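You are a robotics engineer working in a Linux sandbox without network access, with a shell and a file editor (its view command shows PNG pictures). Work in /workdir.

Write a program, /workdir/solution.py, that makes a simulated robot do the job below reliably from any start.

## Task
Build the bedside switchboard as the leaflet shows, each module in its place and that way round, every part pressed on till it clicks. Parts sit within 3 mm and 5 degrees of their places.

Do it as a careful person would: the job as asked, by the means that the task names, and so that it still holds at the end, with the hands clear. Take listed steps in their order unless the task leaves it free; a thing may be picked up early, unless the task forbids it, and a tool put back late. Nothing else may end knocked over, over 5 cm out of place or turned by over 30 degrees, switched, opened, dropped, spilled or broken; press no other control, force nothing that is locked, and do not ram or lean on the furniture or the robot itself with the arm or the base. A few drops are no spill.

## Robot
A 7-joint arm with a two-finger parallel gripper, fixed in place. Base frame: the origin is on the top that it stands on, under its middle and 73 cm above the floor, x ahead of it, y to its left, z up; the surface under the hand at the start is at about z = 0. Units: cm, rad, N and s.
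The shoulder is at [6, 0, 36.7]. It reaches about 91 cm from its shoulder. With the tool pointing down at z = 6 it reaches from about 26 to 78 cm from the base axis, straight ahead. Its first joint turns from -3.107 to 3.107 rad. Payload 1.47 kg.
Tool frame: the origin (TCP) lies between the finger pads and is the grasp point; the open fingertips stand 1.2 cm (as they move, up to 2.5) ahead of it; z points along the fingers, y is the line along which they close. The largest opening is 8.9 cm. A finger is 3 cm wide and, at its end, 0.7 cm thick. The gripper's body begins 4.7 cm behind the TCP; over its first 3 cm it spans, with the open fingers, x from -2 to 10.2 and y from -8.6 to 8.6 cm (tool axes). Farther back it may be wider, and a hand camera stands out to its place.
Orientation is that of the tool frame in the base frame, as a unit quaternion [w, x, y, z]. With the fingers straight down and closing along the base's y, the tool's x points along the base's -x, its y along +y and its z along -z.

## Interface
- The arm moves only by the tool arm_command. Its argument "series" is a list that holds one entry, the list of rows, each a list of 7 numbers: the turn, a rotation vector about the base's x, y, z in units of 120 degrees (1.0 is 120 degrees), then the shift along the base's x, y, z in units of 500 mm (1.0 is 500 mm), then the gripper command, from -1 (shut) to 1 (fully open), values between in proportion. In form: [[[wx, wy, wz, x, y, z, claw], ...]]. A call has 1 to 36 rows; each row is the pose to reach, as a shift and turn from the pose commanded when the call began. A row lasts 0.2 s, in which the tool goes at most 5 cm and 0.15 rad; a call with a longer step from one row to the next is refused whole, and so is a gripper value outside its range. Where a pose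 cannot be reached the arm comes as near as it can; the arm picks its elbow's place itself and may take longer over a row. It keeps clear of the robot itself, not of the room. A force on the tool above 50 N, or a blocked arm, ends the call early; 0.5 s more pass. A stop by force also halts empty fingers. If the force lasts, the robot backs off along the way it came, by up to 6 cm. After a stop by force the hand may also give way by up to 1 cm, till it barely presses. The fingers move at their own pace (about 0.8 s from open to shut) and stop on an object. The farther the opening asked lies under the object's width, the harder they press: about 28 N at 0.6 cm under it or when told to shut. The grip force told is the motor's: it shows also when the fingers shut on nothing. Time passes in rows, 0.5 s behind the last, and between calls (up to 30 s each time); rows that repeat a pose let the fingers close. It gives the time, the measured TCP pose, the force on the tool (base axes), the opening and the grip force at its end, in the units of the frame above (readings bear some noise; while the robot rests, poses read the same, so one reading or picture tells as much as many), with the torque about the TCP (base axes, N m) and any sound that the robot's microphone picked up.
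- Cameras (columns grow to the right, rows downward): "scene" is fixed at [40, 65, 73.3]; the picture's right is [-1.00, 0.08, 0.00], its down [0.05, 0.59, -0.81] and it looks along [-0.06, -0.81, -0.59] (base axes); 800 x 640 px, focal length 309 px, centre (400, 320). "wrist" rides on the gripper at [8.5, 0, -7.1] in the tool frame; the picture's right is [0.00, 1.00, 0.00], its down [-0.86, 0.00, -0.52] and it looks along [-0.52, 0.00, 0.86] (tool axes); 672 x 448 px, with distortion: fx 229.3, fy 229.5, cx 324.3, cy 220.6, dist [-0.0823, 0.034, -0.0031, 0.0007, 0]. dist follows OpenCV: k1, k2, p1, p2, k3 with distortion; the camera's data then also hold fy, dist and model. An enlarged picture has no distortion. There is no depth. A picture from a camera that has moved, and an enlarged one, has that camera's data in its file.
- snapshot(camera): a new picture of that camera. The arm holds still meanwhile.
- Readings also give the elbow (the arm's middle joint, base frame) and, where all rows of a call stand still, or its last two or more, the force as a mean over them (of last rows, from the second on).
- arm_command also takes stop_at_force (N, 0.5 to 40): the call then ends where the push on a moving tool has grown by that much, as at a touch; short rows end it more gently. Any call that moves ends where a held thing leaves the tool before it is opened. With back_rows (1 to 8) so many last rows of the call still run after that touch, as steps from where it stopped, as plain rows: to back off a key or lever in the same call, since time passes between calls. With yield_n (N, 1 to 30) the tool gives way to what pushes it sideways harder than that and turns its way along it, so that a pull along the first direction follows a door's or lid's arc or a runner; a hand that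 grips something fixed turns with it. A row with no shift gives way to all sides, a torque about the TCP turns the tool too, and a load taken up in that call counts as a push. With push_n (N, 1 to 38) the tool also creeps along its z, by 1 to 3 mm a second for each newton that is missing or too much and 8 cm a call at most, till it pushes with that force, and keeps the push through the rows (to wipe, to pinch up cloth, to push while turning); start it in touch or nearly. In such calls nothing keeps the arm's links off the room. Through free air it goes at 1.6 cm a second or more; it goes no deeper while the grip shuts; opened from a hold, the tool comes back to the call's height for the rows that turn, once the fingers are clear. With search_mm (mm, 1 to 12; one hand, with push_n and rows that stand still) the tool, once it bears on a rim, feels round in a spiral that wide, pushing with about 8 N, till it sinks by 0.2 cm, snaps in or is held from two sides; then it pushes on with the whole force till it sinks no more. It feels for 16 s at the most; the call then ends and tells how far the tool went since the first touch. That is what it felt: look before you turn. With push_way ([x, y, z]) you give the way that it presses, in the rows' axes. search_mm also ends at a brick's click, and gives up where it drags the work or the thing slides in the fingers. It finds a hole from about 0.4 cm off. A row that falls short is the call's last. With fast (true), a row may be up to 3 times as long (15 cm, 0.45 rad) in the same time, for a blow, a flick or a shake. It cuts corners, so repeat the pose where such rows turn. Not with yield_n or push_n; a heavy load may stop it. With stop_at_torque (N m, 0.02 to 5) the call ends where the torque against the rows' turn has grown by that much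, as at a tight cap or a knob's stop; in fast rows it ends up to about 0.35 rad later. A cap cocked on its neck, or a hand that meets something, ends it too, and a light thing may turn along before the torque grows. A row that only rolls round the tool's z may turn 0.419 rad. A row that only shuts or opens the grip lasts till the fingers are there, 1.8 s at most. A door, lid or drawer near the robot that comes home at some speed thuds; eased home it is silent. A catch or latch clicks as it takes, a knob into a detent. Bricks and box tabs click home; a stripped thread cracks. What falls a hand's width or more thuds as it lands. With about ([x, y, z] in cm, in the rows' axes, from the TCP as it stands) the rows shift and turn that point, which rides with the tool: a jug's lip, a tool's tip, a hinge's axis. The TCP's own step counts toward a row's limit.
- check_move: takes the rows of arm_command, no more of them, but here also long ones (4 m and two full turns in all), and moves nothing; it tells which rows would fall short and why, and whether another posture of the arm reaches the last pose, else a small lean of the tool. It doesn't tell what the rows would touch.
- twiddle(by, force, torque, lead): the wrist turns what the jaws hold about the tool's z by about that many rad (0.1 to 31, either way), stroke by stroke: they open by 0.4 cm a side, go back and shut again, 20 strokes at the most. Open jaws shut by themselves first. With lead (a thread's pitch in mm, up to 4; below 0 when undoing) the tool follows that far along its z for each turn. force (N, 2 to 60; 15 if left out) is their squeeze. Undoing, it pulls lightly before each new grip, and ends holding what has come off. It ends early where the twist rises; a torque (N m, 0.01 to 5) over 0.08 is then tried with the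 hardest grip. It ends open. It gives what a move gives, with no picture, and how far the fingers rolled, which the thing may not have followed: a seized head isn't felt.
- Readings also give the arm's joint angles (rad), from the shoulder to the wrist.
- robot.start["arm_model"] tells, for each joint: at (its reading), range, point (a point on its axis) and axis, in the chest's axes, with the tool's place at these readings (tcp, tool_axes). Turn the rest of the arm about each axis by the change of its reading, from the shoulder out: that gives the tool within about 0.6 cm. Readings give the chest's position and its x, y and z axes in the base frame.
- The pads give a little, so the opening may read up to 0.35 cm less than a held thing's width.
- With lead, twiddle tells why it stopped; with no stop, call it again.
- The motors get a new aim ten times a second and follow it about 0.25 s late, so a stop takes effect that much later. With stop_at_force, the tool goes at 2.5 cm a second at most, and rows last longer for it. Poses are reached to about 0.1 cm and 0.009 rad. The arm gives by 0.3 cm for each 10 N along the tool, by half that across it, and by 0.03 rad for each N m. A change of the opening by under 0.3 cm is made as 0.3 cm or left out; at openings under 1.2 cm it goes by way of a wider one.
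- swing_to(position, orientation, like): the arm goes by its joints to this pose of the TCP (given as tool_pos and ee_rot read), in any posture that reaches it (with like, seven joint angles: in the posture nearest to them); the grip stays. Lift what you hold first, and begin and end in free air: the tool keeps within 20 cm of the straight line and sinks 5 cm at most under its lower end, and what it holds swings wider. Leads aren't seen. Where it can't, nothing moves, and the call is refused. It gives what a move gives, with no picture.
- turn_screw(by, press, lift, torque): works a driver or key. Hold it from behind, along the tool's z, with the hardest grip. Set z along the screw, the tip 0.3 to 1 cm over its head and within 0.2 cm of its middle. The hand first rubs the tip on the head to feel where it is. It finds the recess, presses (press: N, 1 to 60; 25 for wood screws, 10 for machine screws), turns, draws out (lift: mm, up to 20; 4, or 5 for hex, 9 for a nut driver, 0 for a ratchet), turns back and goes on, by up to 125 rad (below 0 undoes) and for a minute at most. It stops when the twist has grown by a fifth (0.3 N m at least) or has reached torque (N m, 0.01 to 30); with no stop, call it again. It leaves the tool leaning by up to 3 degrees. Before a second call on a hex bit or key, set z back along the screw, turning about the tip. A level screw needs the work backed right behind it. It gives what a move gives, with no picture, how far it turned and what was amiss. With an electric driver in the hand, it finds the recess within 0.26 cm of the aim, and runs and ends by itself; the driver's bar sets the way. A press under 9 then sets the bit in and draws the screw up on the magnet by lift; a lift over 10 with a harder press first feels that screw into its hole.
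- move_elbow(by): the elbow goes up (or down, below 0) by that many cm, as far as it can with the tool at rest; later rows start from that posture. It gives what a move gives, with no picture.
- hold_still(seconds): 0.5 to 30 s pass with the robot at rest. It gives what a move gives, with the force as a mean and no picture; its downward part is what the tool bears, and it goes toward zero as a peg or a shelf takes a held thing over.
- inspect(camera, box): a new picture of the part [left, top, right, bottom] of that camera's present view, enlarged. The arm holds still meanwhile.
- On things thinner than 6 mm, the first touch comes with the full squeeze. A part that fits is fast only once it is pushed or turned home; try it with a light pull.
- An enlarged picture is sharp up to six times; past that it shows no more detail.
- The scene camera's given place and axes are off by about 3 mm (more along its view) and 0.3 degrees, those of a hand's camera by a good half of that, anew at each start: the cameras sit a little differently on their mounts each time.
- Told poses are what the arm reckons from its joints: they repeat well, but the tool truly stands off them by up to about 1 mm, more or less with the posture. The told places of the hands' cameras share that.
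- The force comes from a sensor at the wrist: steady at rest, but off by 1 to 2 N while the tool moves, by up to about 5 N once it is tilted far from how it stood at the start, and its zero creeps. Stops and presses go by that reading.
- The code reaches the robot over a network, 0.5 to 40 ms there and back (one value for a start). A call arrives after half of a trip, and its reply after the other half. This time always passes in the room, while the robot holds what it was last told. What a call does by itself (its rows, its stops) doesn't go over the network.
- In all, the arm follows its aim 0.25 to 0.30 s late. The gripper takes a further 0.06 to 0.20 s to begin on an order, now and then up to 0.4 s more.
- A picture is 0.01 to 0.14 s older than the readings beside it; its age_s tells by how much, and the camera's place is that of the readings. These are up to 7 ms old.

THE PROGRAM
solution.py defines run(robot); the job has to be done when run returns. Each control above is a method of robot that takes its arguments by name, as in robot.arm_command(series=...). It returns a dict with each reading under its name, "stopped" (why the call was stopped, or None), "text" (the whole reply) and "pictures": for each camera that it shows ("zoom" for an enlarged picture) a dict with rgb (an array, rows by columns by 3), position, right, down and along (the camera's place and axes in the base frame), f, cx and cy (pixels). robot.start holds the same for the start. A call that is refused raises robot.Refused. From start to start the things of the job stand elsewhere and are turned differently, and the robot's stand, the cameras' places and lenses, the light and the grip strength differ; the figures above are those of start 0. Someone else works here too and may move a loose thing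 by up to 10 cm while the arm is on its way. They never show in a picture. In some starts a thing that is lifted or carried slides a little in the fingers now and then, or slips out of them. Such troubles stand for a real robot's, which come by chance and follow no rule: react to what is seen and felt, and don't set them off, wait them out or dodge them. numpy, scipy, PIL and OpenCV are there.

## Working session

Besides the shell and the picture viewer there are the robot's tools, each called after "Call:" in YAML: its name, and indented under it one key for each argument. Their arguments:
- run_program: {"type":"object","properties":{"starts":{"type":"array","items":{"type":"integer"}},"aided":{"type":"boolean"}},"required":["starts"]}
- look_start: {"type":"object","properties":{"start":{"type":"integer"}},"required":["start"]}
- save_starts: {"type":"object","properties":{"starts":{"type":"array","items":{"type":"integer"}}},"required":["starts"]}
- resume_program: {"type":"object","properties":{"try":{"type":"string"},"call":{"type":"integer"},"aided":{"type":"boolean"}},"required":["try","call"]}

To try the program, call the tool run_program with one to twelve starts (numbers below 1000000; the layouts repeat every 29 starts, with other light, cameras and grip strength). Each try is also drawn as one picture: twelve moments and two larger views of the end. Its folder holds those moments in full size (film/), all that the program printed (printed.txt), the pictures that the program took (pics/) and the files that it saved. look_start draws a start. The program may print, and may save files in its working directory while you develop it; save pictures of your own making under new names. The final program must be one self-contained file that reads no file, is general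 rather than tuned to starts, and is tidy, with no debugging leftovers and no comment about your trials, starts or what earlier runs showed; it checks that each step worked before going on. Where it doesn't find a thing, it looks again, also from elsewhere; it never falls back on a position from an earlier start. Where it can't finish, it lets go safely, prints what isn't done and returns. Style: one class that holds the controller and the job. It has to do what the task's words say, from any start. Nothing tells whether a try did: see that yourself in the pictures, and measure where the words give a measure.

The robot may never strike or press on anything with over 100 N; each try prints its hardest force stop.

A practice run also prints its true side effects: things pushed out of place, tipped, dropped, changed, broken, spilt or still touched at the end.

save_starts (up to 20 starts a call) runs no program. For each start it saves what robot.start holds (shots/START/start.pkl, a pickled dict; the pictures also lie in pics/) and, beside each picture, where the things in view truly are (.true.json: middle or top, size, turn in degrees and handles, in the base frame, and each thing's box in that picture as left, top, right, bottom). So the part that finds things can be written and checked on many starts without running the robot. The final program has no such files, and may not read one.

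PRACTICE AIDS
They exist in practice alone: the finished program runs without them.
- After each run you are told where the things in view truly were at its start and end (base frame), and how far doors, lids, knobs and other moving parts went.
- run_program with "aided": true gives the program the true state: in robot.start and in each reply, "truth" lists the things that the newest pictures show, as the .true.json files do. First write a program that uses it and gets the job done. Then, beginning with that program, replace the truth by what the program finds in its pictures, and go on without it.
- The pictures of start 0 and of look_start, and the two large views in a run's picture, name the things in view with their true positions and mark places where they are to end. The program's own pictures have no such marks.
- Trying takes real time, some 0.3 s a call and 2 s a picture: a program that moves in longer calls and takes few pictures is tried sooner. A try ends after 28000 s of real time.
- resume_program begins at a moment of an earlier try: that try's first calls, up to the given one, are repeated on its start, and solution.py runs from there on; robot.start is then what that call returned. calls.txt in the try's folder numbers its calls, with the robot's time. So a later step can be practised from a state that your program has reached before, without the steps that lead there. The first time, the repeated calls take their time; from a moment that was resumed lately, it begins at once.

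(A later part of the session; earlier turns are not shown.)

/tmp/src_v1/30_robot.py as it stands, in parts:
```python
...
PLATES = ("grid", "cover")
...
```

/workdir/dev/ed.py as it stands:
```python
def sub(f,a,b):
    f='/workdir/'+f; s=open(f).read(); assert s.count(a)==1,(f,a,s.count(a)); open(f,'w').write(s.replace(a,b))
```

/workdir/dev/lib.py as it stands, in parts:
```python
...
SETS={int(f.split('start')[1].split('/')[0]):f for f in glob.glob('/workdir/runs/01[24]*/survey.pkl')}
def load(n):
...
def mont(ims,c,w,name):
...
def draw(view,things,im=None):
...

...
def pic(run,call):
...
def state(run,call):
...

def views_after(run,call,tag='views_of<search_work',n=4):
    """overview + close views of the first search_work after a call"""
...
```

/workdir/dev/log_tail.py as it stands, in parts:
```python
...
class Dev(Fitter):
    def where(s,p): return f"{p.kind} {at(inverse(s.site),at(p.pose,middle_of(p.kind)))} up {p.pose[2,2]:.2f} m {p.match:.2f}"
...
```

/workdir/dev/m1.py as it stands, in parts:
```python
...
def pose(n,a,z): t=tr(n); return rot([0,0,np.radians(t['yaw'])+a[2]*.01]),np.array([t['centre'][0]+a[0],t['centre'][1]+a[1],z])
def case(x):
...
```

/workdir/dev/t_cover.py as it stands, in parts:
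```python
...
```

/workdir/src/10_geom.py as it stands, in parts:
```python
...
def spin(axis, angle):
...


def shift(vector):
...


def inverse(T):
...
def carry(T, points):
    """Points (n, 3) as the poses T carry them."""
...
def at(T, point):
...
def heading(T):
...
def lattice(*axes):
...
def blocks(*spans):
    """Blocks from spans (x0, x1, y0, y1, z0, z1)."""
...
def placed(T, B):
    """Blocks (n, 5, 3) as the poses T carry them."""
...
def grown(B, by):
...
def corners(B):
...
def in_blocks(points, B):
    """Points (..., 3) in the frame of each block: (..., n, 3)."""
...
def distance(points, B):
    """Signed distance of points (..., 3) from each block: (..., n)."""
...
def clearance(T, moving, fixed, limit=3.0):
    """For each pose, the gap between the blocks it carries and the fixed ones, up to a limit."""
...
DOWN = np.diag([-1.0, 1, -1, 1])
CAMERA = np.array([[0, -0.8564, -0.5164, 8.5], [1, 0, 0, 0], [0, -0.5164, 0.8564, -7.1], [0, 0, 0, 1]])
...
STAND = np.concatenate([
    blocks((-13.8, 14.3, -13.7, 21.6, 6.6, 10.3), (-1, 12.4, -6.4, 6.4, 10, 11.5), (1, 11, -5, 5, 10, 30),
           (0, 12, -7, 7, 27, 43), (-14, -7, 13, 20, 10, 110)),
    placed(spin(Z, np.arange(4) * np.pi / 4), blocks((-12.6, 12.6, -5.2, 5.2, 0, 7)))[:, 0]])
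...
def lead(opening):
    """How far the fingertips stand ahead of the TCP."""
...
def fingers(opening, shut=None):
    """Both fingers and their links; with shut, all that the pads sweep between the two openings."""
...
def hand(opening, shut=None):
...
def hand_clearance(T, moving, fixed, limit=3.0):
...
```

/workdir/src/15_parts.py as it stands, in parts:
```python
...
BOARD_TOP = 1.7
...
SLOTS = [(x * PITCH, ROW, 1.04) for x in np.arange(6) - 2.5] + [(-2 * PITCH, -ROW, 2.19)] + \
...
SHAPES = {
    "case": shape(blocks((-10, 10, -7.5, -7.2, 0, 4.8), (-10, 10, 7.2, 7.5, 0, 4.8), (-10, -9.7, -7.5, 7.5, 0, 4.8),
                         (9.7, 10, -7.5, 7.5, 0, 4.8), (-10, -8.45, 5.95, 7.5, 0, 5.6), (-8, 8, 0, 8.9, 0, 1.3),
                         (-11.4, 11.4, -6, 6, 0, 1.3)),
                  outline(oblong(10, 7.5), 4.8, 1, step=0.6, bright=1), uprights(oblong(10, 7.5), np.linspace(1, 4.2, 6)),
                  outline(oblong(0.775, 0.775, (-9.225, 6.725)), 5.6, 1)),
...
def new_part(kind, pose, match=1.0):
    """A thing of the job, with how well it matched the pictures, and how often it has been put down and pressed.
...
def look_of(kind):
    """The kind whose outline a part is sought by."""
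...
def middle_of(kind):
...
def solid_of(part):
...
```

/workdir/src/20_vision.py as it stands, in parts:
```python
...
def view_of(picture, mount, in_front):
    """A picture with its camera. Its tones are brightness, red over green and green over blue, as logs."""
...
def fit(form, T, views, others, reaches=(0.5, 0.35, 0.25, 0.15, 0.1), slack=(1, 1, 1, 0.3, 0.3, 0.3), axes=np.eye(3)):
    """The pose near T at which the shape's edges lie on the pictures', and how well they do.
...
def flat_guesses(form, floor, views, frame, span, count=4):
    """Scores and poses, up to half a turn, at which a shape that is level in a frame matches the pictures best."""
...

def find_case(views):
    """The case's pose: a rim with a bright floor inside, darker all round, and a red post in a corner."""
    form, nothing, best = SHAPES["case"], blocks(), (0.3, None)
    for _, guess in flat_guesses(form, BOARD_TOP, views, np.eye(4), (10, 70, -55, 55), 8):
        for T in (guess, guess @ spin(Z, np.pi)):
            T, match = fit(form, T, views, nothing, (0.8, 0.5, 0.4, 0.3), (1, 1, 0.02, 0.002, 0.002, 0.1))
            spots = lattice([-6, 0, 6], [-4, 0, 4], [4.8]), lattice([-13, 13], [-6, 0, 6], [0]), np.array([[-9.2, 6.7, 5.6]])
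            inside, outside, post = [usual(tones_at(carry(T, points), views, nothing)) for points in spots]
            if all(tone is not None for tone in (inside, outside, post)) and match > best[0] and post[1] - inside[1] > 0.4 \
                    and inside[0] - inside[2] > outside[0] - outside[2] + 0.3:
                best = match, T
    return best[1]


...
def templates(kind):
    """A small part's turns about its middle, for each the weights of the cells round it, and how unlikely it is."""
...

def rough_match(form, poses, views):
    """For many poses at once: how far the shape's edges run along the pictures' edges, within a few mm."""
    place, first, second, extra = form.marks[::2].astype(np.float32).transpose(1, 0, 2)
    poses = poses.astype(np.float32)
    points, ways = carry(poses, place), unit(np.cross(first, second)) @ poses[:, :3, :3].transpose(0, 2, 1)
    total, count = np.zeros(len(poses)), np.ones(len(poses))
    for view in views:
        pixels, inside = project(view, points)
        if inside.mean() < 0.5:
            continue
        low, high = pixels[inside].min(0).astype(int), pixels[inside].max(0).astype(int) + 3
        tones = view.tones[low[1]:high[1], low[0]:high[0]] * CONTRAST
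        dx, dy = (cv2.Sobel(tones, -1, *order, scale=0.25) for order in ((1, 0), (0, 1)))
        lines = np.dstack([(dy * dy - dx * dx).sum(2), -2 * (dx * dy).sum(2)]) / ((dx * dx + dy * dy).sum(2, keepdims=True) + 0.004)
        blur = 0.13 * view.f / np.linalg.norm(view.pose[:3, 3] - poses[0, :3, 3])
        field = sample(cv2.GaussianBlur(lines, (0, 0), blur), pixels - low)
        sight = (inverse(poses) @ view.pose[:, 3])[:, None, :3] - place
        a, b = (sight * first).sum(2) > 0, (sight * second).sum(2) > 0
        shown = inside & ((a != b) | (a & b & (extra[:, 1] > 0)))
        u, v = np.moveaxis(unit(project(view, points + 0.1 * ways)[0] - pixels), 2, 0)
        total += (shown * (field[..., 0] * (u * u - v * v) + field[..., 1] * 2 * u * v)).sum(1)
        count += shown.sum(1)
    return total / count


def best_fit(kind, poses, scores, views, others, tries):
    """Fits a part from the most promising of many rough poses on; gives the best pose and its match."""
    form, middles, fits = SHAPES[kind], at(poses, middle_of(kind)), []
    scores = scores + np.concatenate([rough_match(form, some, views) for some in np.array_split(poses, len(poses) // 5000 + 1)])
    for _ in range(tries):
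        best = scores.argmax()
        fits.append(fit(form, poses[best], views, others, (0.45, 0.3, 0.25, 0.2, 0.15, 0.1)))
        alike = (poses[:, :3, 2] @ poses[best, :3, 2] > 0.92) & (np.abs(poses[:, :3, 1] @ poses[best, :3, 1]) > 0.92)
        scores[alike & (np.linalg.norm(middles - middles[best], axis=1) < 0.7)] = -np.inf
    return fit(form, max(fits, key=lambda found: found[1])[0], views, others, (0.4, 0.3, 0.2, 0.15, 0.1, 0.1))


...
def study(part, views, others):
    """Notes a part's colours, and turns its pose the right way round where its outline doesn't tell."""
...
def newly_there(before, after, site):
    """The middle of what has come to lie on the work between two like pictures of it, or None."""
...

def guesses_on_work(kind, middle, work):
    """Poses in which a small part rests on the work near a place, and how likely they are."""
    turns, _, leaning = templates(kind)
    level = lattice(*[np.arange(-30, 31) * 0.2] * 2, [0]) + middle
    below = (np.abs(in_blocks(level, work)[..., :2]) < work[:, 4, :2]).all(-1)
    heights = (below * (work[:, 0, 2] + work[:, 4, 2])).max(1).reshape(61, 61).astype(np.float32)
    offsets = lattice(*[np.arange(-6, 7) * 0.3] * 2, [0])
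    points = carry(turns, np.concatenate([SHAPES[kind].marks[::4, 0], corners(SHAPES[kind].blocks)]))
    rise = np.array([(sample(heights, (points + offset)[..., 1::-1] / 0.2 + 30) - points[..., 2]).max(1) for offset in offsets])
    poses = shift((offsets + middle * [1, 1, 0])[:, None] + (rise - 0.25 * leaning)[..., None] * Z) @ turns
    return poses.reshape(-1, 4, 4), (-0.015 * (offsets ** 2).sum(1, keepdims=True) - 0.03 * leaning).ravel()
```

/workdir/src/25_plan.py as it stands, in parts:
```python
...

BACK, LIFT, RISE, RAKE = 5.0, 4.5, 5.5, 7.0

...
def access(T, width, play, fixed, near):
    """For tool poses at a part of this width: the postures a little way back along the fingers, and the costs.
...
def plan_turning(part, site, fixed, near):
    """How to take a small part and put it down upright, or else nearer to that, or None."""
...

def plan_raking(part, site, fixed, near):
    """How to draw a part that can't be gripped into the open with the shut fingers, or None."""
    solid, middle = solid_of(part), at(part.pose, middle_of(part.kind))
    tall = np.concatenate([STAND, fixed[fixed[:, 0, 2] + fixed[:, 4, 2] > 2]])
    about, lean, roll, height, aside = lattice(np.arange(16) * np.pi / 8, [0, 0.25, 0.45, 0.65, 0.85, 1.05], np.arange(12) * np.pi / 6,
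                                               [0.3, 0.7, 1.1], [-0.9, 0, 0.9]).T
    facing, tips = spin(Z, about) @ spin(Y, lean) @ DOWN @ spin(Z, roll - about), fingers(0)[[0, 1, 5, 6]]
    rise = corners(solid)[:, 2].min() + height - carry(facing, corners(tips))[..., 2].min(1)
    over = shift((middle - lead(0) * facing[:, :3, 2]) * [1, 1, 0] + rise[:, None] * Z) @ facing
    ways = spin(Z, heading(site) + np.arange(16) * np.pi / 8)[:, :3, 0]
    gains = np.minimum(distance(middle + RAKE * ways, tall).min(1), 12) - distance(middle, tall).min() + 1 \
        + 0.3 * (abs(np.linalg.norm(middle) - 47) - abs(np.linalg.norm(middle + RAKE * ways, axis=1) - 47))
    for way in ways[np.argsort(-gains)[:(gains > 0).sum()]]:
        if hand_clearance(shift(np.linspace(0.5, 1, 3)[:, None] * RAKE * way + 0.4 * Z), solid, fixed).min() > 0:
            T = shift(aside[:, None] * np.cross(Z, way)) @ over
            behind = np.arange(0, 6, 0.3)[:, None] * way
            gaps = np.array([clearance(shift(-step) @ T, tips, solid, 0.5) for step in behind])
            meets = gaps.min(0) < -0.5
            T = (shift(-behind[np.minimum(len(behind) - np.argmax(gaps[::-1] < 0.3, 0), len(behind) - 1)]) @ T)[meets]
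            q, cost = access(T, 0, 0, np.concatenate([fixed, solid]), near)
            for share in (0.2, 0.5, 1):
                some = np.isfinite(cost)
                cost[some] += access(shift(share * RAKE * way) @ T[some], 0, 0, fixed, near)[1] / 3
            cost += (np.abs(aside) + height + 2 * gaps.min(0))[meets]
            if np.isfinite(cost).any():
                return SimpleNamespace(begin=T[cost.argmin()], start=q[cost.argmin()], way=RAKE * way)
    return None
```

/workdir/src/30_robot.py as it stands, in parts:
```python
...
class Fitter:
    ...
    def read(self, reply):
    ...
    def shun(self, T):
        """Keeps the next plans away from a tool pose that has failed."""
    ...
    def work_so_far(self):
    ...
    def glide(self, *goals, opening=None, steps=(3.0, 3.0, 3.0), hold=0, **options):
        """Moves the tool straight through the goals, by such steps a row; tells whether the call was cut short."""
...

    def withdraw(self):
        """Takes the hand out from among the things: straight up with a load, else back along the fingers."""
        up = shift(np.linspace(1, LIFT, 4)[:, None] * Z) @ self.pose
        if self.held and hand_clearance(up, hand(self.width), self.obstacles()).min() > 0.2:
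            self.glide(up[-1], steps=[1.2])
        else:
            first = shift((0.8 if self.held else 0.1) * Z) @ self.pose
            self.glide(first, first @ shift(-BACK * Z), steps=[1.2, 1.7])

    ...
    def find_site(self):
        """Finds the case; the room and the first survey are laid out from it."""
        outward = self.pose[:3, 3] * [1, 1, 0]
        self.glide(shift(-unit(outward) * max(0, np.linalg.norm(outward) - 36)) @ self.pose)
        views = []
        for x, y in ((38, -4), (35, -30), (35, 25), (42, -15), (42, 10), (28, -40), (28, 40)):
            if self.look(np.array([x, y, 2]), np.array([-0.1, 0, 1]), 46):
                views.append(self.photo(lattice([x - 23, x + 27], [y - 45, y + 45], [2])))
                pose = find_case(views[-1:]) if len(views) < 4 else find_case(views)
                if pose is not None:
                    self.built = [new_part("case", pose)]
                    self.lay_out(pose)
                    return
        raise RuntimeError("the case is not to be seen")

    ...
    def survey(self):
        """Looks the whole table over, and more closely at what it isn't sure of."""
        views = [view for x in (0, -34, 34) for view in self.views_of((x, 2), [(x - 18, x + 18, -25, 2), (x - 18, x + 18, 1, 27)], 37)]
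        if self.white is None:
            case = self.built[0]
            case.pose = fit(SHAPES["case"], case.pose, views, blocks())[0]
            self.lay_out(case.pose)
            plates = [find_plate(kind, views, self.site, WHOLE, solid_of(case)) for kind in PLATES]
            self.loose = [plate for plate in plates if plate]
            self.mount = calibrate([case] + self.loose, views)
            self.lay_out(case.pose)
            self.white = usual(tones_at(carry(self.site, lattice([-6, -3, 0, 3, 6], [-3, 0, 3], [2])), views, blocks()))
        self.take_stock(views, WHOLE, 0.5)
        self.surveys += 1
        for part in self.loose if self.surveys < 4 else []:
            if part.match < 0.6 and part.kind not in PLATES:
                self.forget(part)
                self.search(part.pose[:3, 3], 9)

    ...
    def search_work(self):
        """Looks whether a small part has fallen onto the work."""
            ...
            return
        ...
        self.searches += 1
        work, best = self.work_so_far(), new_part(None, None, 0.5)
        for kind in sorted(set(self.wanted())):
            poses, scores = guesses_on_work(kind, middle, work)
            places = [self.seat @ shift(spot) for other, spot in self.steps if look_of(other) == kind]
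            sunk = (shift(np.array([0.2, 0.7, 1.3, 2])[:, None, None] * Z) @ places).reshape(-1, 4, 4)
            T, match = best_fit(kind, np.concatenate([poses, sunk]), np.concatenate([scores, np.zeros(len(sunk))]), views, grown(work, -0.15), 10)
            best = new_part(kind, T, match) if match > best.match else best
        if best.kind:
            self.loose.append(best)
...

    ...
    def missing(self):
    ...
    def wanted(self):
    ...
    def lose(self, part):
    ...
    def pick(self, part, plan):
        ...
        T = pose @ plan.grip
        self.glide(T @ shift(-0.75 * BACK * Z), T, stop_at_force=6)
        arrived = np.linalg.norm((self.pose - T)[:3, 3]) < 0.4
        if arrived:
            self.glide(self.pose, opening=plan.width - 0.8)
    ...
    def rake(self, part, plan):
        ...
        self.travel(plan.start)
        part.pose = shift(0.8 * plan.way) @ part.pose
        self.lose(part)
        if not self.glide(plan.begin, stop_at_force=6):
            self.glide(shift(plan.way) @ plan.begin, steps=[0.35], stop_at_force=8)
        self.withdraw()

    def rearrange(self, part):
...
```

```bash
cd /workdir/dev; python3 - <<'EOF'
s=open('../src/25_plan.py').read()
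i=s.index('def plan_raking')
s=s[:i]+'''def plan_raking(part, site, fixed, near):
    """How to draw a part that can't be gripped into the open with the shut fingers, or None."""
    solid, middle = solid_of(part), at(part.pose, middle_of(part.kind))
    tall = np.concatenate([STAND, fixed[fixed[:, 0, 2] + fixed[:, 4, 2] > 2]])
    about, lean, roll, height, aside = lattice(np.arange(16) * np.pi / 8, [0, 0.25, 0.45, 0.65, 0.85, 1.05], np.arange(12) * np.pi / 6,
                                               [0.3, 0.7, 1.1], [-0.9, 0, 0.9]).T
    facing, tips = spin(Z, about) @ spin(Y, lean) @ DOWN @ spin(Z, roll - about), fingers(0)[[0, 1, 5, 6]]
    rise = corners(solid)[:, 2].min() + height - carry(facing, corners(tips))[..., 2].min(1)
    over = shift((middle - lead(0) * facing[:, :3, 2]) * [1, 1, 0] + rise[:, None] * Z) @ facing
    lengths, best = np.array([0, 1.3, 2.5, 3.5, 5, 7]), (0, None)
    for way in spin(Z, heading(site) + np.arange(16) * np.pi / 8)[:, :3, 0]:
        path = lengths[:, None] * way
        worth = np.minimum(distance(middle + path, tall).min(1), 12) + 0.15 * lengths - 0.3 * np.abs(np.linalg.norm(middle + path, axis=1) - 47)
        gains = (worth - worth[0]) * (lengths > 2) * np.cumprod((hand_clearance(shift(path + 0.4 * Z), solid, fixed) > 0) | (lengths < 1))
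        if gains.max() > best[0]:
            T, behind = shift(aside[:, None] * np.cross(Z, way)) @ over, np.arange(6, -0.1, -0.3)[:, None] * way
            gaps = np.array([clearance(shift(-step) @ T, tips, solid, 0.5) for step in behind])
            T, meets = shift(-behind[np.argmax(gaps[1:] < 0.3, 0)]) @ T, gaps.min(0) < -0.5
            T, price = T[meets], (np.abs(aside) + height + 2 * gaps.min(0))[meets]
            q, cost = access(T, 0, 0, np.concatenate([fixed, solid]), near)
            for step, gain in zip(path[1:], gains[1:]):
                some = np.isfinite(cost)
                cost[some] += access(shift(step) @ T[some], 0, 0, fixed, near)[1] / 5
                if gain > best[0] and np.isfinite(cost).any():
                    i = (cost + price).argmin()
                    best = gain, SimpleNamespace(begin=T[i], start=q[i], way=step)
    return best[1]
'''
open('../src/25_plan.py','w').write(s)
from ed import sub
sub('src/25_plan.py','BACK, LIFT, RISE, RAKE = 5.0, 4.5, 5.5, 7.0','BACK, LIFT, RISE = 5.0, 4.5, 5.5')
EOF
cat > t.py <<'EOF'
from lib import *
S=state('019_start9',1317)
p=new_part('knob',shift(at(S.site,[-19.05,-15.3,0.93]))@spin(Z,np.radians(145))@spin(Y,np.pi/2)@shift(-0.75*Z))
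for built in (S.built,S.built[:1]):
  fixed=np.concatenate([S.room]+[solid_of(o) for o in S.loose+built if o is not p]); P=p.pose
  for k in range(4):
    if plan_turning(p,S.site,fixed,S.joints): print('turn'); break
    t=time.time(); r=plan_raking(p,S.site,fixed,S.joints); print(time.time()-t)
    T=r.begin; print(T[:3,3],at(inverse(S.site),at(T,[0,0,2.45])),'z',T[:3,2],'x',T[:3,0],r.start,r.way@S.site[:3,:3])
    p.pose=shift(r.way*(1-.4/np.linalg.norm(r.way)))@p.pose
  p.pose=P
EOF
python3 t.py;  timeout 500 python3 t_cover.py 1 70
```

```text
2.531571865081787
[14.95 10.67  3.67] [-22.05 -16.2    1.72] z [-0.56 -0.23 -0.8 ] x [-0.82  0.32  0.48] [ 0.65  0.21 -0.01  2.75  0.2   0.82 -2.43] [3.5 0.  0. ]
2.700491189956665
[17.74  7.83  3.93] [-19.34 -14.87   2.31] z [-0.53  0.53 -0.66] x [-0.17 -0.83 -0.53] [-0.17  0.32 -0.02  2.76  0.57  0.91  0.83] [ 6.47 -2.68  0.  ]
turn
1.2905402183532715
[14.86  9.82  3.55] [-22.65 -16.2    1.93] z [-0.69  0.29 -0.66] x [-0.65  0.13  0.74] [ 0.29  0.35 -0.15  2.72  0.55  0.94  3.  ] [7. 0. 0.]
turn
3 blank [16.08  2.35] [  3.19 -16.97] up -1.0 rake 6.4
19 knob [15.13 11.31] [  4.18 -17.84] up 0.0 rake 11.3
19 socket [15.19 12.84] [  2.65 -17.77] up -1.0 rake 8.4
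13 blank [15.66  1.67] [-16.17 -17.3 ] up 0.0 rake 6.5
{'turn': 66, 'rake': 4}
```

```bash
cd /workdir/dev; python3 - <<'EOF'
from ed import sub
sub('src/30_robot.py','''        part.pose = shift(0.8 * plan.way) @ part.pose
        self.lose(part)
        if not self.glide(plan.begin, stop_at_force=6):
            self.glide(shift(plan.way) @ plan.begin, steps=[0.35], stop_at_force=8)
        self.withdraw()
''','''        part.pose = shift(0.8 * plan.way) @ part.pose
        self.lose(part)
        if self.approach(plan.begin):
            self.glide(shift(plan.way) @ plan.begin, steps=[0.35], stop_at_force=8)
        self.withdraw()
''')
sub('src/30_robot.py','''        self.glide(T @ shift(-0.75 * BACK * Z), T, stop_at_force=6)
        arrived = np.linalg.norm((self.pose - T)[:3, 3]) < 0.4
''','''        arrived = self.approach(T)
''')
sub('src/30_robot.py','''    def withdraw(self):
''','''    def approach(self, T):
        """Goes in along the fingers, till they touch something at the latest; tells whether the tool got to the pose."""
        self.glide(T @ shift(-0.75 * BACK * Z), T, stop_at_force=6)
        arrived = np.linalg.norm((self.pose - T)[:3, 3]) < 0.4
        if not arrived:
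            self.shun(T)
        return arrived

    def withdraw(self):
''')
EOF
grep -n "pop" ../runs/019_start2/log.txt | cut -c1-200; awk '$1>=140 && $1<=185 || /DROP|FOUND|on work|confirm|hold|^==|^!!/' ../runs/019_start2/log.txt | sed -n '/DROP fan/,/== step 3/p' | head -70 | cut -c1-190
```

```text
229:172 312.4 withdraw<pick<do_step  [ 6.58  3.64 16.53] w 4.52 F [0.1 0.  0. ]  HEARD pop 
DROP fan [ 5.78  3.45 12.23]
155 275.9 hover<set_in<do_step  [ 6.24  3.47 15.49] w 6.01 F [0.3 0.4 0.3]   
!!  the fan slipped out of the fingers
== step 2 fan call 155 cpu 72
156 277.0 grip<view_from_above<search_work  [ 6.24  3.47 15.49] w 8.88 F [0.2 0.2 0.1]   
157 278.0 <genexpr><travel<view_from_above  [ 0.02  0.04 21.  ] w 8.88 F [ 0.5 -0.3  0.2]   
158 photo view_from_above<search_work [209, 48, 436, 270]
159 279.6 <genexpr><travel<look  [10.97  2.38 23.6 ] w 8.88 F [ 0.3 -0.2 -0.2]   
160 photo views_of<search_work [247, 88, 403, 249]
161 281.3 <genexpr><travel<look  [ 3.48  9.54 23.18] w 8.88 F [-0.5 -0.3  1.2]   
162 photo views_of<search_work [259, 114, 387, 227]
163 283.8 <genexpr><travel<look  [ 1.55 -0.38 23.27] w 8.88 F [-0.3  0.3  0.1]   
164 photo views_of<search_work [263, 87, 410, 238]
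165 286.1 <genexpr><travel<look  [18.94  5.94 17.12] w 8.88 F [ 0.3 -0.3 -0.9]   
166 photo views_of<search_work [260, 126, 387, 228]
   on work ['fan [6.03 3.6  8.87] up 1.00 m 0.51']
   FOUND fan [6.03 3.6  8.87] up 1.00 m 0.51 err [ 0.11 -0.01  0.46] tilt 3/10 yaw 88/90.0
167 304.6 grip<pick<do_step  [18.93  5.94 17.12] w 5.88 F [ 0.7 -0.1 -0.7]   
168 306.7 <genexpr><travel<pick  [ 6.88  3.96 17.08] w 5.88 F [-0.1  0.1  0.3]   
169 photo pick<do_step [252, 155, 396, 267]
   confirm fan [5.89 3.53 8.87] up 1.00 m 0.72 moved [-0.07  0.14  0.  ] True err [0.04 0.13 0.46] tilt 3/10 yaw 89/90.0
170 309.3 pick<do_step {'stop_at_force': 6} [ 6.57  3.69 12.03] w 5.88 F [-0.1 -0.3 -0.2]   
171 311.0 pick<do_step  [ 6.56  3.63 12.07] w 4.52 F [-0.7  0.1  0.4]   
172 312.4 withdraw<pick<do_step  [ 6.58  3.64 16.53] w 4.52 F [0.1 0.  0. ]  HEARD pop 
173 313.2 <genexpr><travel<hover  [ 6.24  3.49 15.43] w 4.52 F [-0.1  0.  -0.2]   
174 photo check_hold<set_in [255, 198, 395, 310]
   hold fan [ 0.21 -0.05  0.58] [-0.    0.18  0.  ] err [-0.03 -0.01 -0.11] tilt 10/9 yaw -90/91.0
175 315.6 set_in<do_step {'stop_at_force': 4} [ 5.49  3.51 13.19] w 4.52 F [-0.1 -0.1  0.8]   STOP stopped in row 7: the force on the tool changed by as much as was asked; the commanded pose
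176 322.3 push<set_in<do_step {'push_n': 8, 'search_mm': 4} [ 5.35  3.78 12.95] w 3.23 F [-2.8 -0.1  6. ]   STOP stopped in row 3: the held thing left the tool; the commanded pose is now the
!!  the fan slipped out of the fingers
177 323.6 withdraw<recover  [ 4.46  3.76 17.85] w 3.68 F [0.1 0.  0.5]   
== step 2 fan call 177 cpu 90
178 325.0 grip<view_from_above<search_work  [ 4.45  3.78 17.87] w 8.88 F [ 0.1 -0.2  0.3]   
179 326.1 <genexpr><travel<view_from_above  [ 0.02 -0.02 20.97] w 8.88 F [0.2 0.  0.3]   
180 photo view_from_above<search_work [208, 47, 437, 269]
181 327.4 <genexpr><travel<look  [ 6.48  2.62 23.83] w 8.88 F [ 0.8 -0.2 -1. ]   
182 photo views_of<search_work [245, 87, 403, 248]
183 329.1 <genexpr><travel<look  [-2.69  5.77 23.52] w 8.88 F [-0.4  0.1  0.9]   
184 photo views_of<search_work [258, 88, 411, 229]
185 331.1 <genexpr><travel<look  [13.21 21.02 20.31] w 8.88 F [-0.1  0.  -0.8]   
   on work []
   confirm switch [ 6.86 12.76  2.77] up 0.04 m 0.68 moved [ 0.03  0.   -0.  ] True err [-0.01  0.06 -0.02] tilt 87/87 yaw 6/6.0
   confirm cover [26.99 -2.48  2.42] up 1.00 m 0.95 moved [-0.    0.02 -0.  ] True err [ 0.    0.04 -0.08] tilt 0/0 yaw -90/-90.0
   confirm blank [-12.02  13.49   3.35] up 1.00 m 0.78 moved [ 0.    0.02 -0.  ] True err [-0.03  0.05 -0.05] tilt 0/0 yaw -90/-90.0
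   confirm charger [-24.06  13.47   3.35] up 1.00 m 0.79 moved [-0.04  0.03 -0.  ] True err [-0.05  0.09 -0.05] tilt 0/0 yaw -90/-90.0
   confirm switch [-29.41  16.88   2.77] up 0.04 m 0.86 moved [-0.04 -0.   -0.  ] True err [-0.05  0.09 -0.02] tilt 87/87 yaw -84/-84.0
   confirm switch [ 6.87 12.73  2.77] up 0.04 m 0.73 moved [-0.02 -0.02 -0.  ] True err [-0.03  0.05 -0.02] tilt 87/87 yaw 6/6.0
   confirm indicator [27.54 12.1   2.77] up 0.04 m 0.74 moved [-0.04  0.03 -0.  ] True err [ -1.42 -71.47   0.98] tilt 87/180 yaw 24/120.0
   confirm red [38.73 18.86  2.32] up 0.35 m 0.79 moved [-0.03  0.03 -0.  ] True err [-0.    0.07 -0.12] tilt 69/71 yaw 4/4.0
   confirm switch [-8.66 12.07  2.77] up 0.04 m 0.78 moved [-0.01  0.01 -0.  ] True err [-0.06  0.05 -0.02] tilt 87/87 yaw -94/86.0
   confirm switch [-44.02  13.65   1.95] up -1.00 m 0.69 moved [ 0.  0. -0.] True err [-3.26 14.55 -1.  ] tilt 180/87 yaw 121/-84.0
   confirm knob [ -8.71 -10.71   2.45] up 1.00 m 0.74 moved [-0.    0.02 -0.  ] True err [-0.02  0.05 -0.05] tilt 0/0 yaw 34/-73.0
   confirm knob [ 10.38 -15.35   0.75] up 1.00 m 0.73 moved [ 0.04  0.07 -0.  ] True err [ 0.03  0.06 -0.05] tilt 0/0 yaw -154/72.0
   confirm socket [19.27 13.6   3.35] up 1.00 m 0.81 moved [ 0.    0.03 -0.  ] True err [-0.01  0.06 -0.05] tilt 0/0 yaw -76/-76.0
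   on work ['fan [5.75 4.82 8.77] up 0.99 m 0.54']
   confirm fan [5.72 4.35 8.77] up 0.99 m 0.82 moved [-0.47  0.04  0.  ] True err [ 0.07  0.06 -0.23] tilt 7/9 yaw 90/90.0
252 photo check_hold<set_in [256, 214, 389, 324]
   hold fan [ 0.03  0.02 -0.1 ] [-0.    0.01  0.  ] err [ 0.09  0.07 -0.09] tilt 0/1 yaw -90/90.0
258 photo check_hold<set_in [256, 214, 390, 326]
   hold fan [-0.07 -0.03 -0.04] [-0. -0. -0.] err [ 0.05  0.13 -0.11] tilt 1/1 yaw -90/90.0
== step 3 socket call 266 cpu 126
```

```bash
cd /workdir/dev; rm -f /tmp/*.jpg; cat > t.py <<'EOF'
from lib import *
ims=[]
for run,c in (('019_start2',155),('019_start2',376),('019_start5',215),('019_start5',326)):
    S,V=views_after(run,c); print(run,c,len(V),[k for k,_ in S.steps][:3],[p.kind for p in S.built])
    ims+=[cv2.resize((255*(v.rgb[:,:,::-1]/255)**.7).astype(np.uint8),(400,330)) for v in V]+[np.zeros((330,400,3),np.uint8)]*(5-len(V))
mont(ims,5,380,'/tmp/a.jpg')
EOF
python3 t.py
```

```text
019_start2 155 5 ['fan', 'socket', 'switch'] ['case', 'grid', 'dimmer']
019_start2 376 5 ['switch', 'cover', 'knob'] ['case', 'grid', 'dimmer', 'fan', 'socket']
019_start5 215 5 ['fan', 'socket', 'switch'] ['case', 'grid', 'dimmer']
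019_start5 326 5 ['fan', 'socket', 'switch'] ['case', 'grid', 'dimmer']
```

View /tmp/a.jpg

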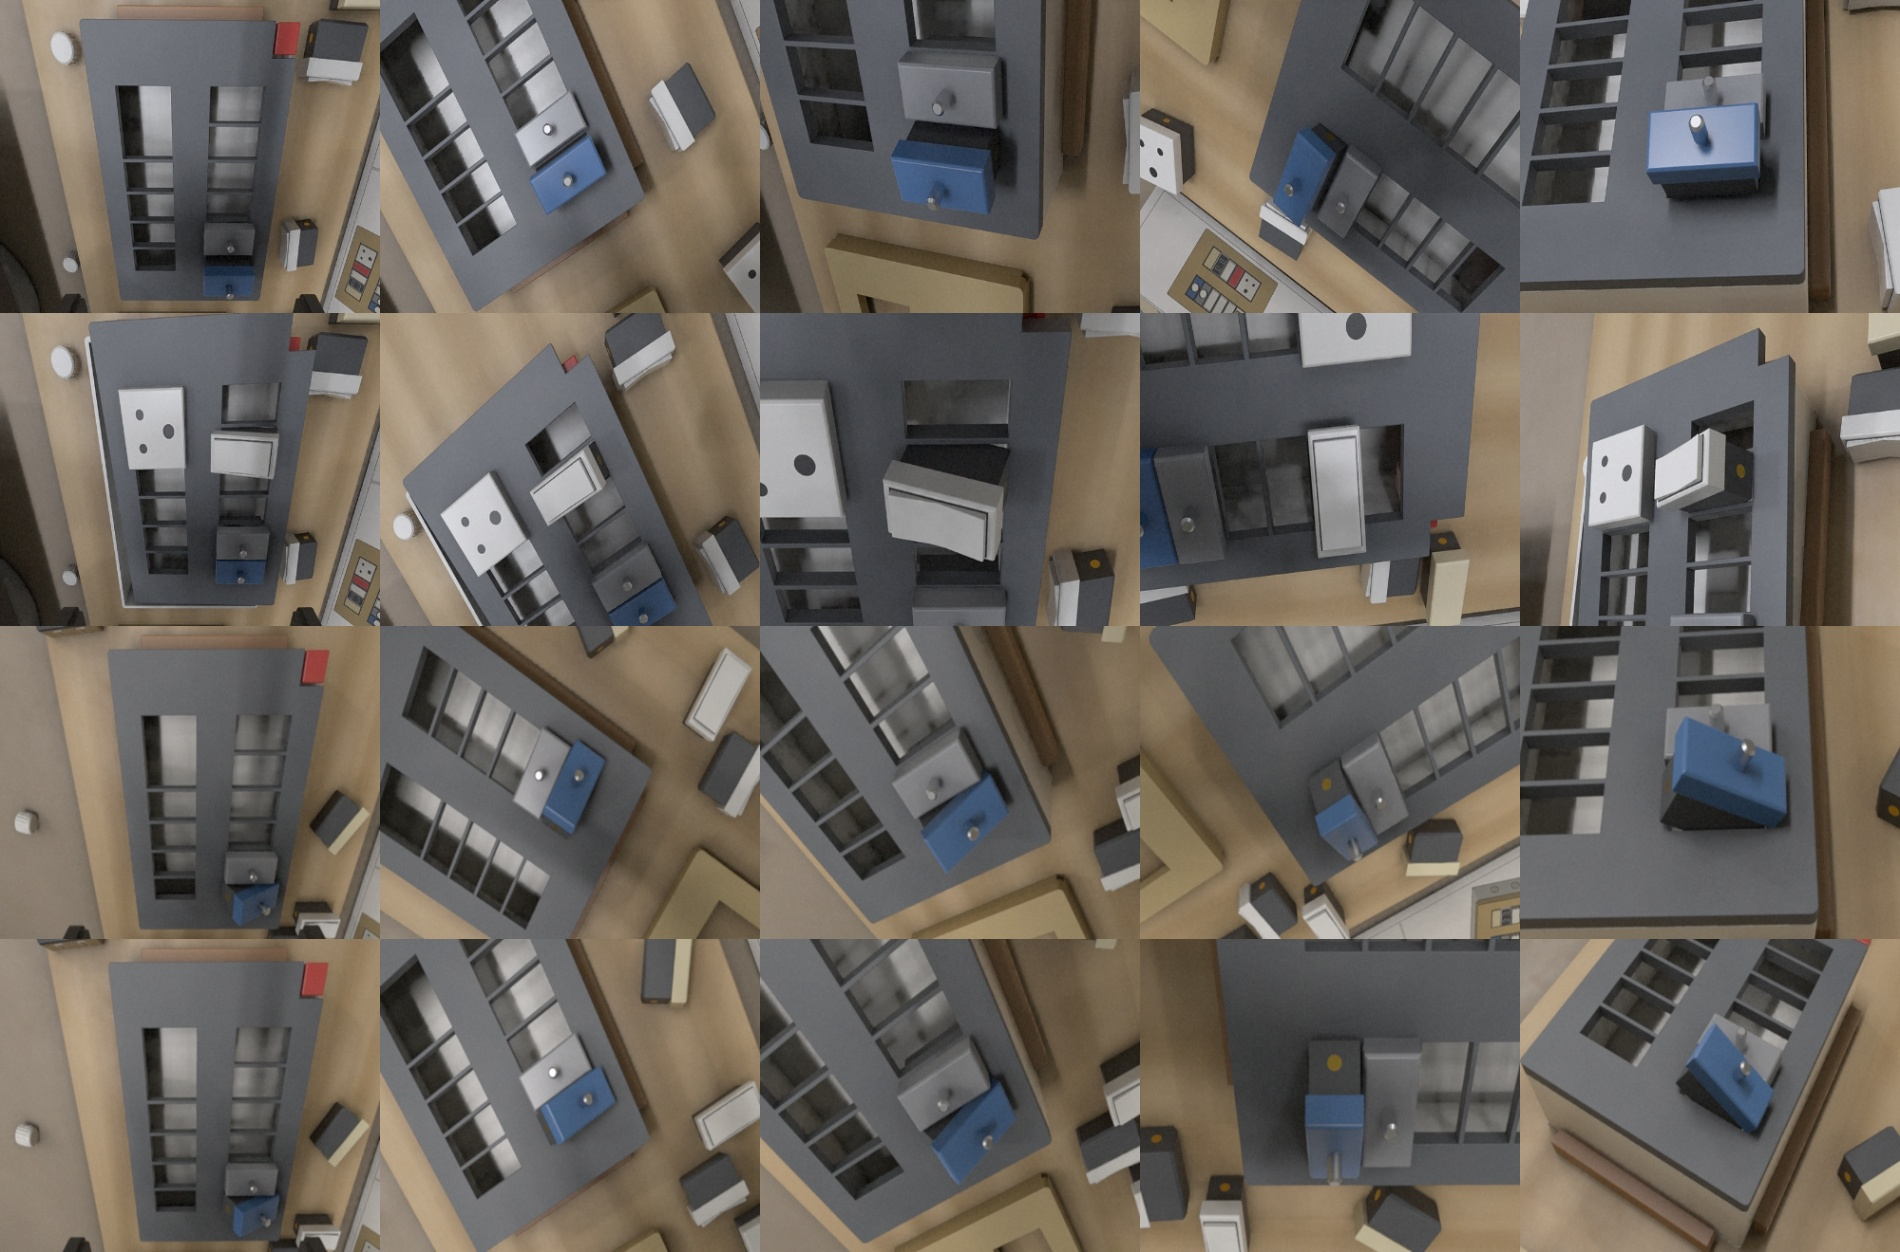

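```bash
cd /workdir/dev; python3 - <<'EOF'
from ed import sub
s=open('../src/20_vision.py').read()
i=s.index('def guesses_on_work')
s=s[:i]+'''def guesses_on_work(kind, middle, work, holes):
    """Poses in which a small part lies on the work near a place or dips into its holes, and how likely they are.

    All this is in the grid's frame.
    """
    def below(B):
        return (np.abs(in_blocks(level, B)[..., :2]) < B[:, 4, :2]).all(-1)

    level = lattice(*[np.arange(-60, 61) * 0.1] * 2, [0]) + middle
    heights = np.where(below(work) & ~below(holes).any(1, keepdims=True), work[:, 0, 2] + work[:, 4, 2], -3.9).max(1)
    turns, _, leaning = templates(look_of(kind))
    tilt, lean = lattice(np.arange(-8, 9), np.arange(-6, 7)).T * np.pi / 18
    turns = np.concatenate([turns, spin(X, tilt) @ spin(Y, lean) @ shift(-middle_of(kind))])
    leaning = np.concatenate([leaning, np.full(len(tilt), 10)])
    rims = lattice(*[np.linspace(-1, 1, 23)] * 3)
    rims = rims[(np.abs(rims) == 1).sum(1) > 1]
    points = carry(turns, np.concatenate([block[0] + rims * (block[4] - 0.17) for block in SHAPES[kind].blocks]))
    cells, offsets = np.rint(points[..., :2] / 0.1 + 60).astype(int) @ [121, 1], lattice(*[np.arange(-6, 7) * 0.3] * 2, [0])
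    rise = np.array([(heights[cells + round(offset @ [1210, 10, 0])] - points[..., 2]).max(1) for offset in offsets])
    poses, scores = [], []
    for stuck in (0.1, 0.6, 1.1, 1.6):
        dips = rise + stuck + points[..., 2].min(1) < 1.1
        i, j = np.nonzero((dips | ((leaning < 10) & (stuck < 0.5))) & (rise > -1))
        poses.append(shift(offsets[i] + middle * [1, 1, 0] + (rise[i, j, None] + stuck) * Z) @ turns[j])
        scores.append(-0.015 * (offsets[i] ** 2).sum(1) - 0.03 * (leaning[j] > 0) * ~dips[i, j] - 0.02 * stuck)
    return np.concatenate(poses), np.concatenate(scores)
'''
open('../src/20_vision.py','w').write(s)
sub('src/20_vision.py','''def rough_match(form, poses, views):
    """For many poses at once: how far the shape's edges run along the pictures' edges, within a few mm."""''','''def rough_match(form, poses, views, floor=-1):
    """For many poses at once: how far the shape's edges above a floor run along the pictures' edges, within a few mm."""''')
sub('src/20_vision.py','''        shown = inside & ((a != b)''','''        shown = inside & (points[..., 2] > floor) & ((a != b)''')
sub('src/20_vision.py','''def best_fit(kind, poses, scores, views, others, tries):''','''def best_fit(kind, poses, scores, views, others, tries, floor=-1):''')
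sub('src/20_vision.py','''[rough_match(form, some, views) for some''','''[rough_match(form, some, views, floor) for some''')
EOF
cat > t_work.py <<'EOF'
from lib import *
cases=[]
for run in sys.argv[1:]:
    L=open(f'/workdir/runs/{run}/log.txt').read().split('\n')
    for i,l in enumerate(L):
        if 'photo view_from_above<search_work' in l and any('photo views_of<search_work' in x for x in L[i+1:i+5]):
            res=[x.strip() for x in L[i+1:i+22] if 'on work' in x or 'FOUND' in x][:2]
            drop=[x for x in L[max(0,i-14):i] if 'slipped' in x]
            if drop: cases.append((run,int(l.split()[0])-1,drop[-1].split()[2],res))
ims=[]
for run,c,kind,res in cases:
    S,V=views_after(run,c); posture,before=S.overview
    middle=newly_there(before,V[0],S.site); views=V[1:]
    work=np.concatenate([solid_of(p) for p in S.built]); back=inverse(S.seat)
    holes=blocks(*[(x-h,x+h,y-2.05,y+2.05,0,1) for x,y,h in SLOTS if any(sp[:2]==(x,y) and k!='knob' for k,sp in S.steps)])
    t=time.time()
    poses,scores=guesses_on_work(kind,at(back,middle),placed(back,work),holes); t1=time.time()-t
    T,m=best_fit(kind,S.seat@poses,scores,views,grown(work,-.15),10,S.seat[2,3]+1.3)
    p=new_part(kind,T,m); study(p,views,grown(work,-.12))
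    print(run,c,kind,len(poses),'%.1f %.1f s'%(t1,time.time()-t),'m %.2f'%m,at(inverse(S.site),at(T,middle_of(kind))),'z',(back@T)[:3,2],p.step,'\n      ',res[-1:] )
    ims+=[cv2.resize(draw(v,[(kind,T)]),(400,330)) for v in views[1:3]]
mont(ims,6,320,'/tmp/a.jpg')
EOF
python3 t_work.py 019_start2 019_start5 019_start1 019_start9
```

```text
019_start2 95 dimmer 172771 2.3 19.7 s m 0.81 [-4.79  4.63  8.93] z [-0.01  0.01  1.  ] [0.72 0.02 0.  ] 
       ['FOUND dimmer [-4.79  4.63  8.93] up 1.00 m 0.81 err [-0.08  0.03 -0.07] tilt 1/0 yaw 109/-71.0']
019_start2 157 fan 169028 0.7 17.3 s m 0.85 [5.93 3.49 8.37] z [0.18 0.01 0.98] [ 0.78 -0.24 -0.29] 
       ['FOUND fan [6.03 3.6  8.87] up 1.00 m 0.51 err [ 0.11 -0.01  0.46] tilt 3/10 yaw 88/90.0']
019_start2 179 fan 168318 0.6 17.3 s m 0.42 [3.91 4.3  9.29] z [ 1.    0.01 -0.02] [-0.18 -0.27 -0.26] 
       ['on work []']
019_start2 378 switch 172423 0.8 16.8 s m 0.79 [-4.29  4.13  8.68] z [ 0.06 -0.34  0.94] [1.28 0.02 0.04] 
       ['FOUND charger [-4.21  3.75  9.13] up -1.00 m 0.57 err [ -9.76 -19.75   5.73] tilt 178/0 yaw -88/-90.0']
019_start5 133 dimmer 168265 0.5 16.6 s m 0.71 [0.32 1.9  8.37] z [-0.97  0.26  0.04] [ 0.64 -0.   -0.  ] 
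       ['FOUND dimmer [0.32 1.9  8.37] up 0.04 m 0.70 err [ 0.09  0.01 -0.01] tilt 88/87 yaw 161/-15.0']
019_start5 217 fan 168949 0.6 17.5 s m 0.70 [5.67 5.41 7.94] z [0.04 0.5  0.86] [ 0.37 -0.34 -0.32] 
       ['on work []']
019_start1 212 fan 167785 0.7 17.0 s m 0.83 [-1.12 -0.    8.92] z [-0.01 -0.01  1.  ] [ 0.53 -0.24 -0.29] 
       ['FOUND fan [-1.12 -0.    8.92] up 1.00 m 0.82 err [-0.03  0.04 -0.08] tilt 1/0 yaw 66/-114.0']
019_start1 250 socket 169787 2.0 23.2 s m 0.75 [-4.38 -0.44  8.96] z [-0.02 -0.05 -1.  ] None 
       ['FOUND socket [-4.4  -0.45  8.94] up -1.00 m 0.71 err [-0.03  0.06 -0.06] tilt 178/180 yaw -28/152.0']
019_start1 340 switch 174327 0.6 18.4 s m 0.79 [-5.09  2.76  8.36] z [0.97 0.23 0.06] [1.04 0.02 0.05] 
       ['FOUND switch [-5.09  2.76  8.36] up 0.06 m 0.76 err [-0.05  0.06 -0.04] tilt 87/87 yaw 61/-122.0']
019_start1 449 knob 1521 0.0 0.4 s m 0.71 [4.59 0.28 9.01] z [ 0.   -0.06  1.  ] None 
       ['FOUND knob [4.58 0.28 9.02] up 1.00 m 0.70 err [-0.06  0.09 -0.08] tilt 3/0 yaw -1/147.0']
019_start9 248 dimmer 167517 0.9 4.5 s m 0.00 [1.37 0.12 8.88] z [-0.  0.  1.] None 
       ['FOUND dimmer [5.73 4.16 8.31] up 0.05 m 0.66 err [-0.07 -0.04 -0.07] tilt 87/87 yaw 123/125.0']
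019_start9 297 fan 173956 0.7 9.4 s m 0.63 [-0.9  -3.07  9.15] z [-0.02 -1.    0.04] [-0.42 -0.01 -0.03] 
       ['FOUND fan [-1.19  7.    8.32] up 0.05 m 0.73 err [ 0.02 -0.05 -0.05] tilt 87/87 yaw 134/-50.0']
019_start9 346 socket 166691 0.4 8.7 s m 0.61 [ 2.55 -0.29 10.24] z [-0.65  0.27  0.71] None 
       ['FOUND socket [-3.2  -1.92  8.9 ] up 1.00 m 0.72 err [ 0.   -0.03 -0.1 ] tilt 1/0 yaw -46/-46.0']
019_start9 382 switch 169121 0.7 4.1 s m 0.00 [-1.99  1.03  8.88] z [-0.  0.  1.] None 
       ['FOUND switch [-3.48  3.42  8.31] up 1.00 m 0.72 err [-0.02 -0.04 -0.04] tilt 5/3 yaw -45/-45.0']
```

```bash
cd /workdir/dev; python3 - <<'EOF'
from ed import sub
sub('src/30_robot.py','''        work, best = self.work_so_far(), new_part(None, None, 0.5)
        for kind in sorted(set(self.wanted())):
            poses, scores = guesses_on_work(kind, middle, work)
            places = [self.seat @ shift(spot) for other, spot in self.steps if look_of(other) == kind]
            sunk = (shift(np.array([0.2, 0.7, 1.3, 2])[:, None, None] * Z) @ places).reshape(-1, 4, 4)
            T, match = best_fit(kind, np.concatenate([poses, sunk]), np.concatenate([scores, np.zeros(len(sunk))]), views, grown(work, -0.15), 10)
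            best = new_part(kind, T, match) if match > best.match else best
''','''        work, best, back = self.work_so_far(), new_part(None, None, 0.5), inverse(self.seat)
        holes = blocks(*[(x - half, x + half, y - 2.05, y + 2.05, 0, 1) for x, y, half in SLOTS[len(self.built) - 2:]])
        for kind in sorted(set(self.missing()) - set(PLATES)):
            poses, scores = guesses_on_work(kind, at(back, middle), placed(back, work), holes)
            T, match = best_fit(kind, self.seat @ poses, scores, views, grown(work, -0.15), 10, self.seat[2, 3] + 1.3)
            best = new_part(kind, T, match) if match > best.match else best
''')
EOF
head -60 ../runs/019_start5/log.txt | cut -c1-170 | grep -v "travel\|photo views"; cat > t.py <<'EOF'
from lib import *
run='019_start5'
L=[l.split() for l in open(f'/workdir/runs/{run}/log.txt') if l.split()[1:2]==['photo']]
V=[]
for l in L[:25]:
    p=pic(run,int(l[0])); T=view_of(p,np.eye(4),blocks()).told@inverse(CAMERA); v=view_of(p,np.eye(4),placed(T,hand(8.88)[:-2])); v.rgb=p['rgb']; v.tag=l[2]; V.append(v)
print([v.tag for v in V])
C=find_case(V[:1]); print(C[:3,3],np.degrees(heading(C)))
print([x for x in json.load(open('/workdir/shots/5/pics/000_scene.true.json'))['things'] if 'case' in x['name']])
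cv2.imwrite('/tmp/a.jpg',draw(V[0],[('case',C)]))
EOF
python3 t.py
```

```text
1 1.0 find_site  [ 29.24 -20.89  33.65] w 8.88 F [0. 0. 0.]   
3 photo find_site [86, 0, 515, 378]
   confirm grid [-27.76  -4.72   2.35] up 1.00 m 0.80 moved [ 0. -0. -0.] True err [ 0.07  0.13 -0.05] tilt 0/0 yaw 90/90.0
   confirm cover [27.02 -0.78  2.49] up 1.00 m 0.85 moved [-0.  0.  0.] True err [ 0.1   0.05 -0.01] tilt 0/0 yaw -180/-180.0
   stock grid [-27.76  -4.72   2.35] up 1.00 m 0.80
   stock cover [27.02 -0.78  2.49] up 1.00 m 0.85
   stock red [29.5  15.8   2.77] up 0.04 m 0.80
   stock charger [-12.89  -9.68   2.77] up 0.04 m 0.78
   stock dimmer [-16.33  -2.46   2.77] up 0.04 m 0.74
   stock switch [-39.67   9.54   2.77] up 0.04 m 0.72
   stock switch [43.87 18.95  1.07] up 0.04 m 0.72
   stock switch [16.02 12.41  2.77] up 0.04 m 0.71
   stock fan [-17.31  10.31   2.77] up 0.04 m 0.70
   stock blank [ 1.75 15.28  2.77] up 0.04 m 0.70
   stock switch [12.   15.2   3.35] up 1.00 m 0.65
   stock indicator [-24.17  18.29   2.77] up 0.04 m 0.64
   stock knob [  2.68 -18.86   0.9 ] up 0.00 m 0.74
   stock knob [ 1.84 -8.18  2.6 ] up -0.00 m 0.61
   stock socket [21.51 15.22  3.35] up 1.00 m 0.72
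   missing []
== step 0 grid call 39 cpu 37
41 photo view_from_above<check_work [211, 49, 438, 270]
['find_site', 'views_of<survey', 'views_of<survey', 'views_of<survey', 'views_of<survey', 'views_of<survey', 'views_of<survey', 'views_of<survey', 'views_of<survey', 'views_of<survey', 'views_of<survey', 'views_of<survey', 'views_of<survey', 'views_of<survey', 'views_of<survey', 'views_of<survey', 'views_of<survey', 'views_of<survey', 'views_of<survey', 'views_of<survey', 'views_of<survey', 'views_of<survey', 'views_of<survey', 'views_of<survey', 'views_of<survey']
[ 35.64 -31.11   1.7 ] 178.60343542156127
[{'name': 'surface case', 'centre': [35.5, -33.0, 4.5], 'size': [20.0, 15.0, 5.6], 'yaw': 180.0, 'tilt': 0, 'foot_top_z': [1.7, 7.3], 'box': [276, 296, 348, 391]}]
```

View /tmp/a.jpg

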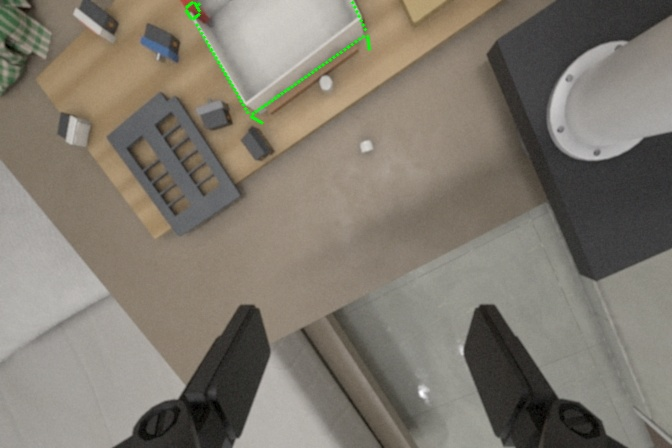

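```bash
cd /workdir/dev; python3 - <<'EOF'
from ed import sub
sub('src/20_vision.py','''def find_case(views):
    """The case's pose: a rim with a bright floor inside, darker all round, and a red post in a corner."""
    form, nothing, best = SHAPES["case"], blocks(), (0.3, None)
    for _, guess in flat_guesses(form, BOARD_TOP, views, np.eye(4), (10, 70, -55, 55), 8):''','''def find_case(views, span, count):
    """The case's pose, or None: a rim with a bright floor inside, darker all round, and a red post in a corner."""
    form, nothing, best = SHAPES["case"], blocks(), (0.3, None)
    for _, guess in flat_guesses(form, BOARD_TOP, views, np.eye(4), span, count):''')
sub('src/30_robot.py','''                pose = find_case(views[-1:]) if len(views) < 4 else find_case(views)
''','''                pose = find_case(views[-1:] if len(views) < 4 else views, (10, 70, -55, 55), 8)
''')
sub('src/30_robot.py','''            case = self.built[0]
            case.pose = fit(SHAPES["case"], case.pose, views, blocks())[0]
''','''            case, (x, y) = self.built[0], self.site[:2, 3]
            pose = find_case(views, (x - 20, x + 20, y - 20, y + 20), 3)
            if pose is None:
                self.site = None
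                raise RuntimeError("the case is not where it seemed to be")
            case.pose = fit(SHAPES["case"], pose, views, blocks())[0]
''')
EOF
cat > t.py <<'EOF'
from lib import *
for n in sorted(SETS):
    V,truth=load(n); c=[t for t in truth if t['kind']=='case']; c=[x for x in json.load(open(f'/workdir/shots/{n}/pics/000_scene.true.json'))['things'] if 'case' in x['name']][0]
    x,y=c['centre'][:2]; x+=1.5; y-=1.5; t=time.time(); C=find_case(V['survey'],(x-20,x+20,y-20,y+20),3); C,m=fit(SHAPES['case'],C,V['survey'],blocks())
    print(n,C[:2,3]-c['centre'][:2],round(np.degrees(heading(C))-c['yaw'],1),round(m,2),round(time.time()-t,1))
run='019_start5'
L=[l.split() for l in open(f'/workdir/runs/{run}/log.txt') if l.split()[1:2]==['photo']]
V=[]
for l in L[:25]:
    p=pic(run,int(l[0])); T=view_of(p,np.eye(4),blocks()).told@inverse(CAMERA); v=view_of(p,np.eye(4),placed(T,hand(8.88)[:-2])); V.append(v)
C=find_case(V[1:],(15,55,-51,-11),3); print(C[:3,3],np.degrees(heading(C)))
EOF
python3 t.py
```

```text
0 [ 0.28 -0.07] 0.1 0.57 0.9Traceback (most recent call last):
  File "/workdir/dev/t.py", line 3, in <module>
    V,truth=load(n); c=[t for t in truth if t['kind']=='case']; c=[x for x in json.load(open(f'/workdir/shots/{n}/pics/000_scene.true.json'))['things'] if 'case' in x['name']][0]
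                                                                  ~~~~~~~~~~~~~~~~~~~~~~~~~~~~~~~~~~~~~~~~~~~~~~~~~~~~~~~~~~~~~~~~~~~~~~~~~~~~~~~~~~~~~~~~~~~~~~~~~~~~~~~~~~~~~^^^
IndexError: list index out of range
```

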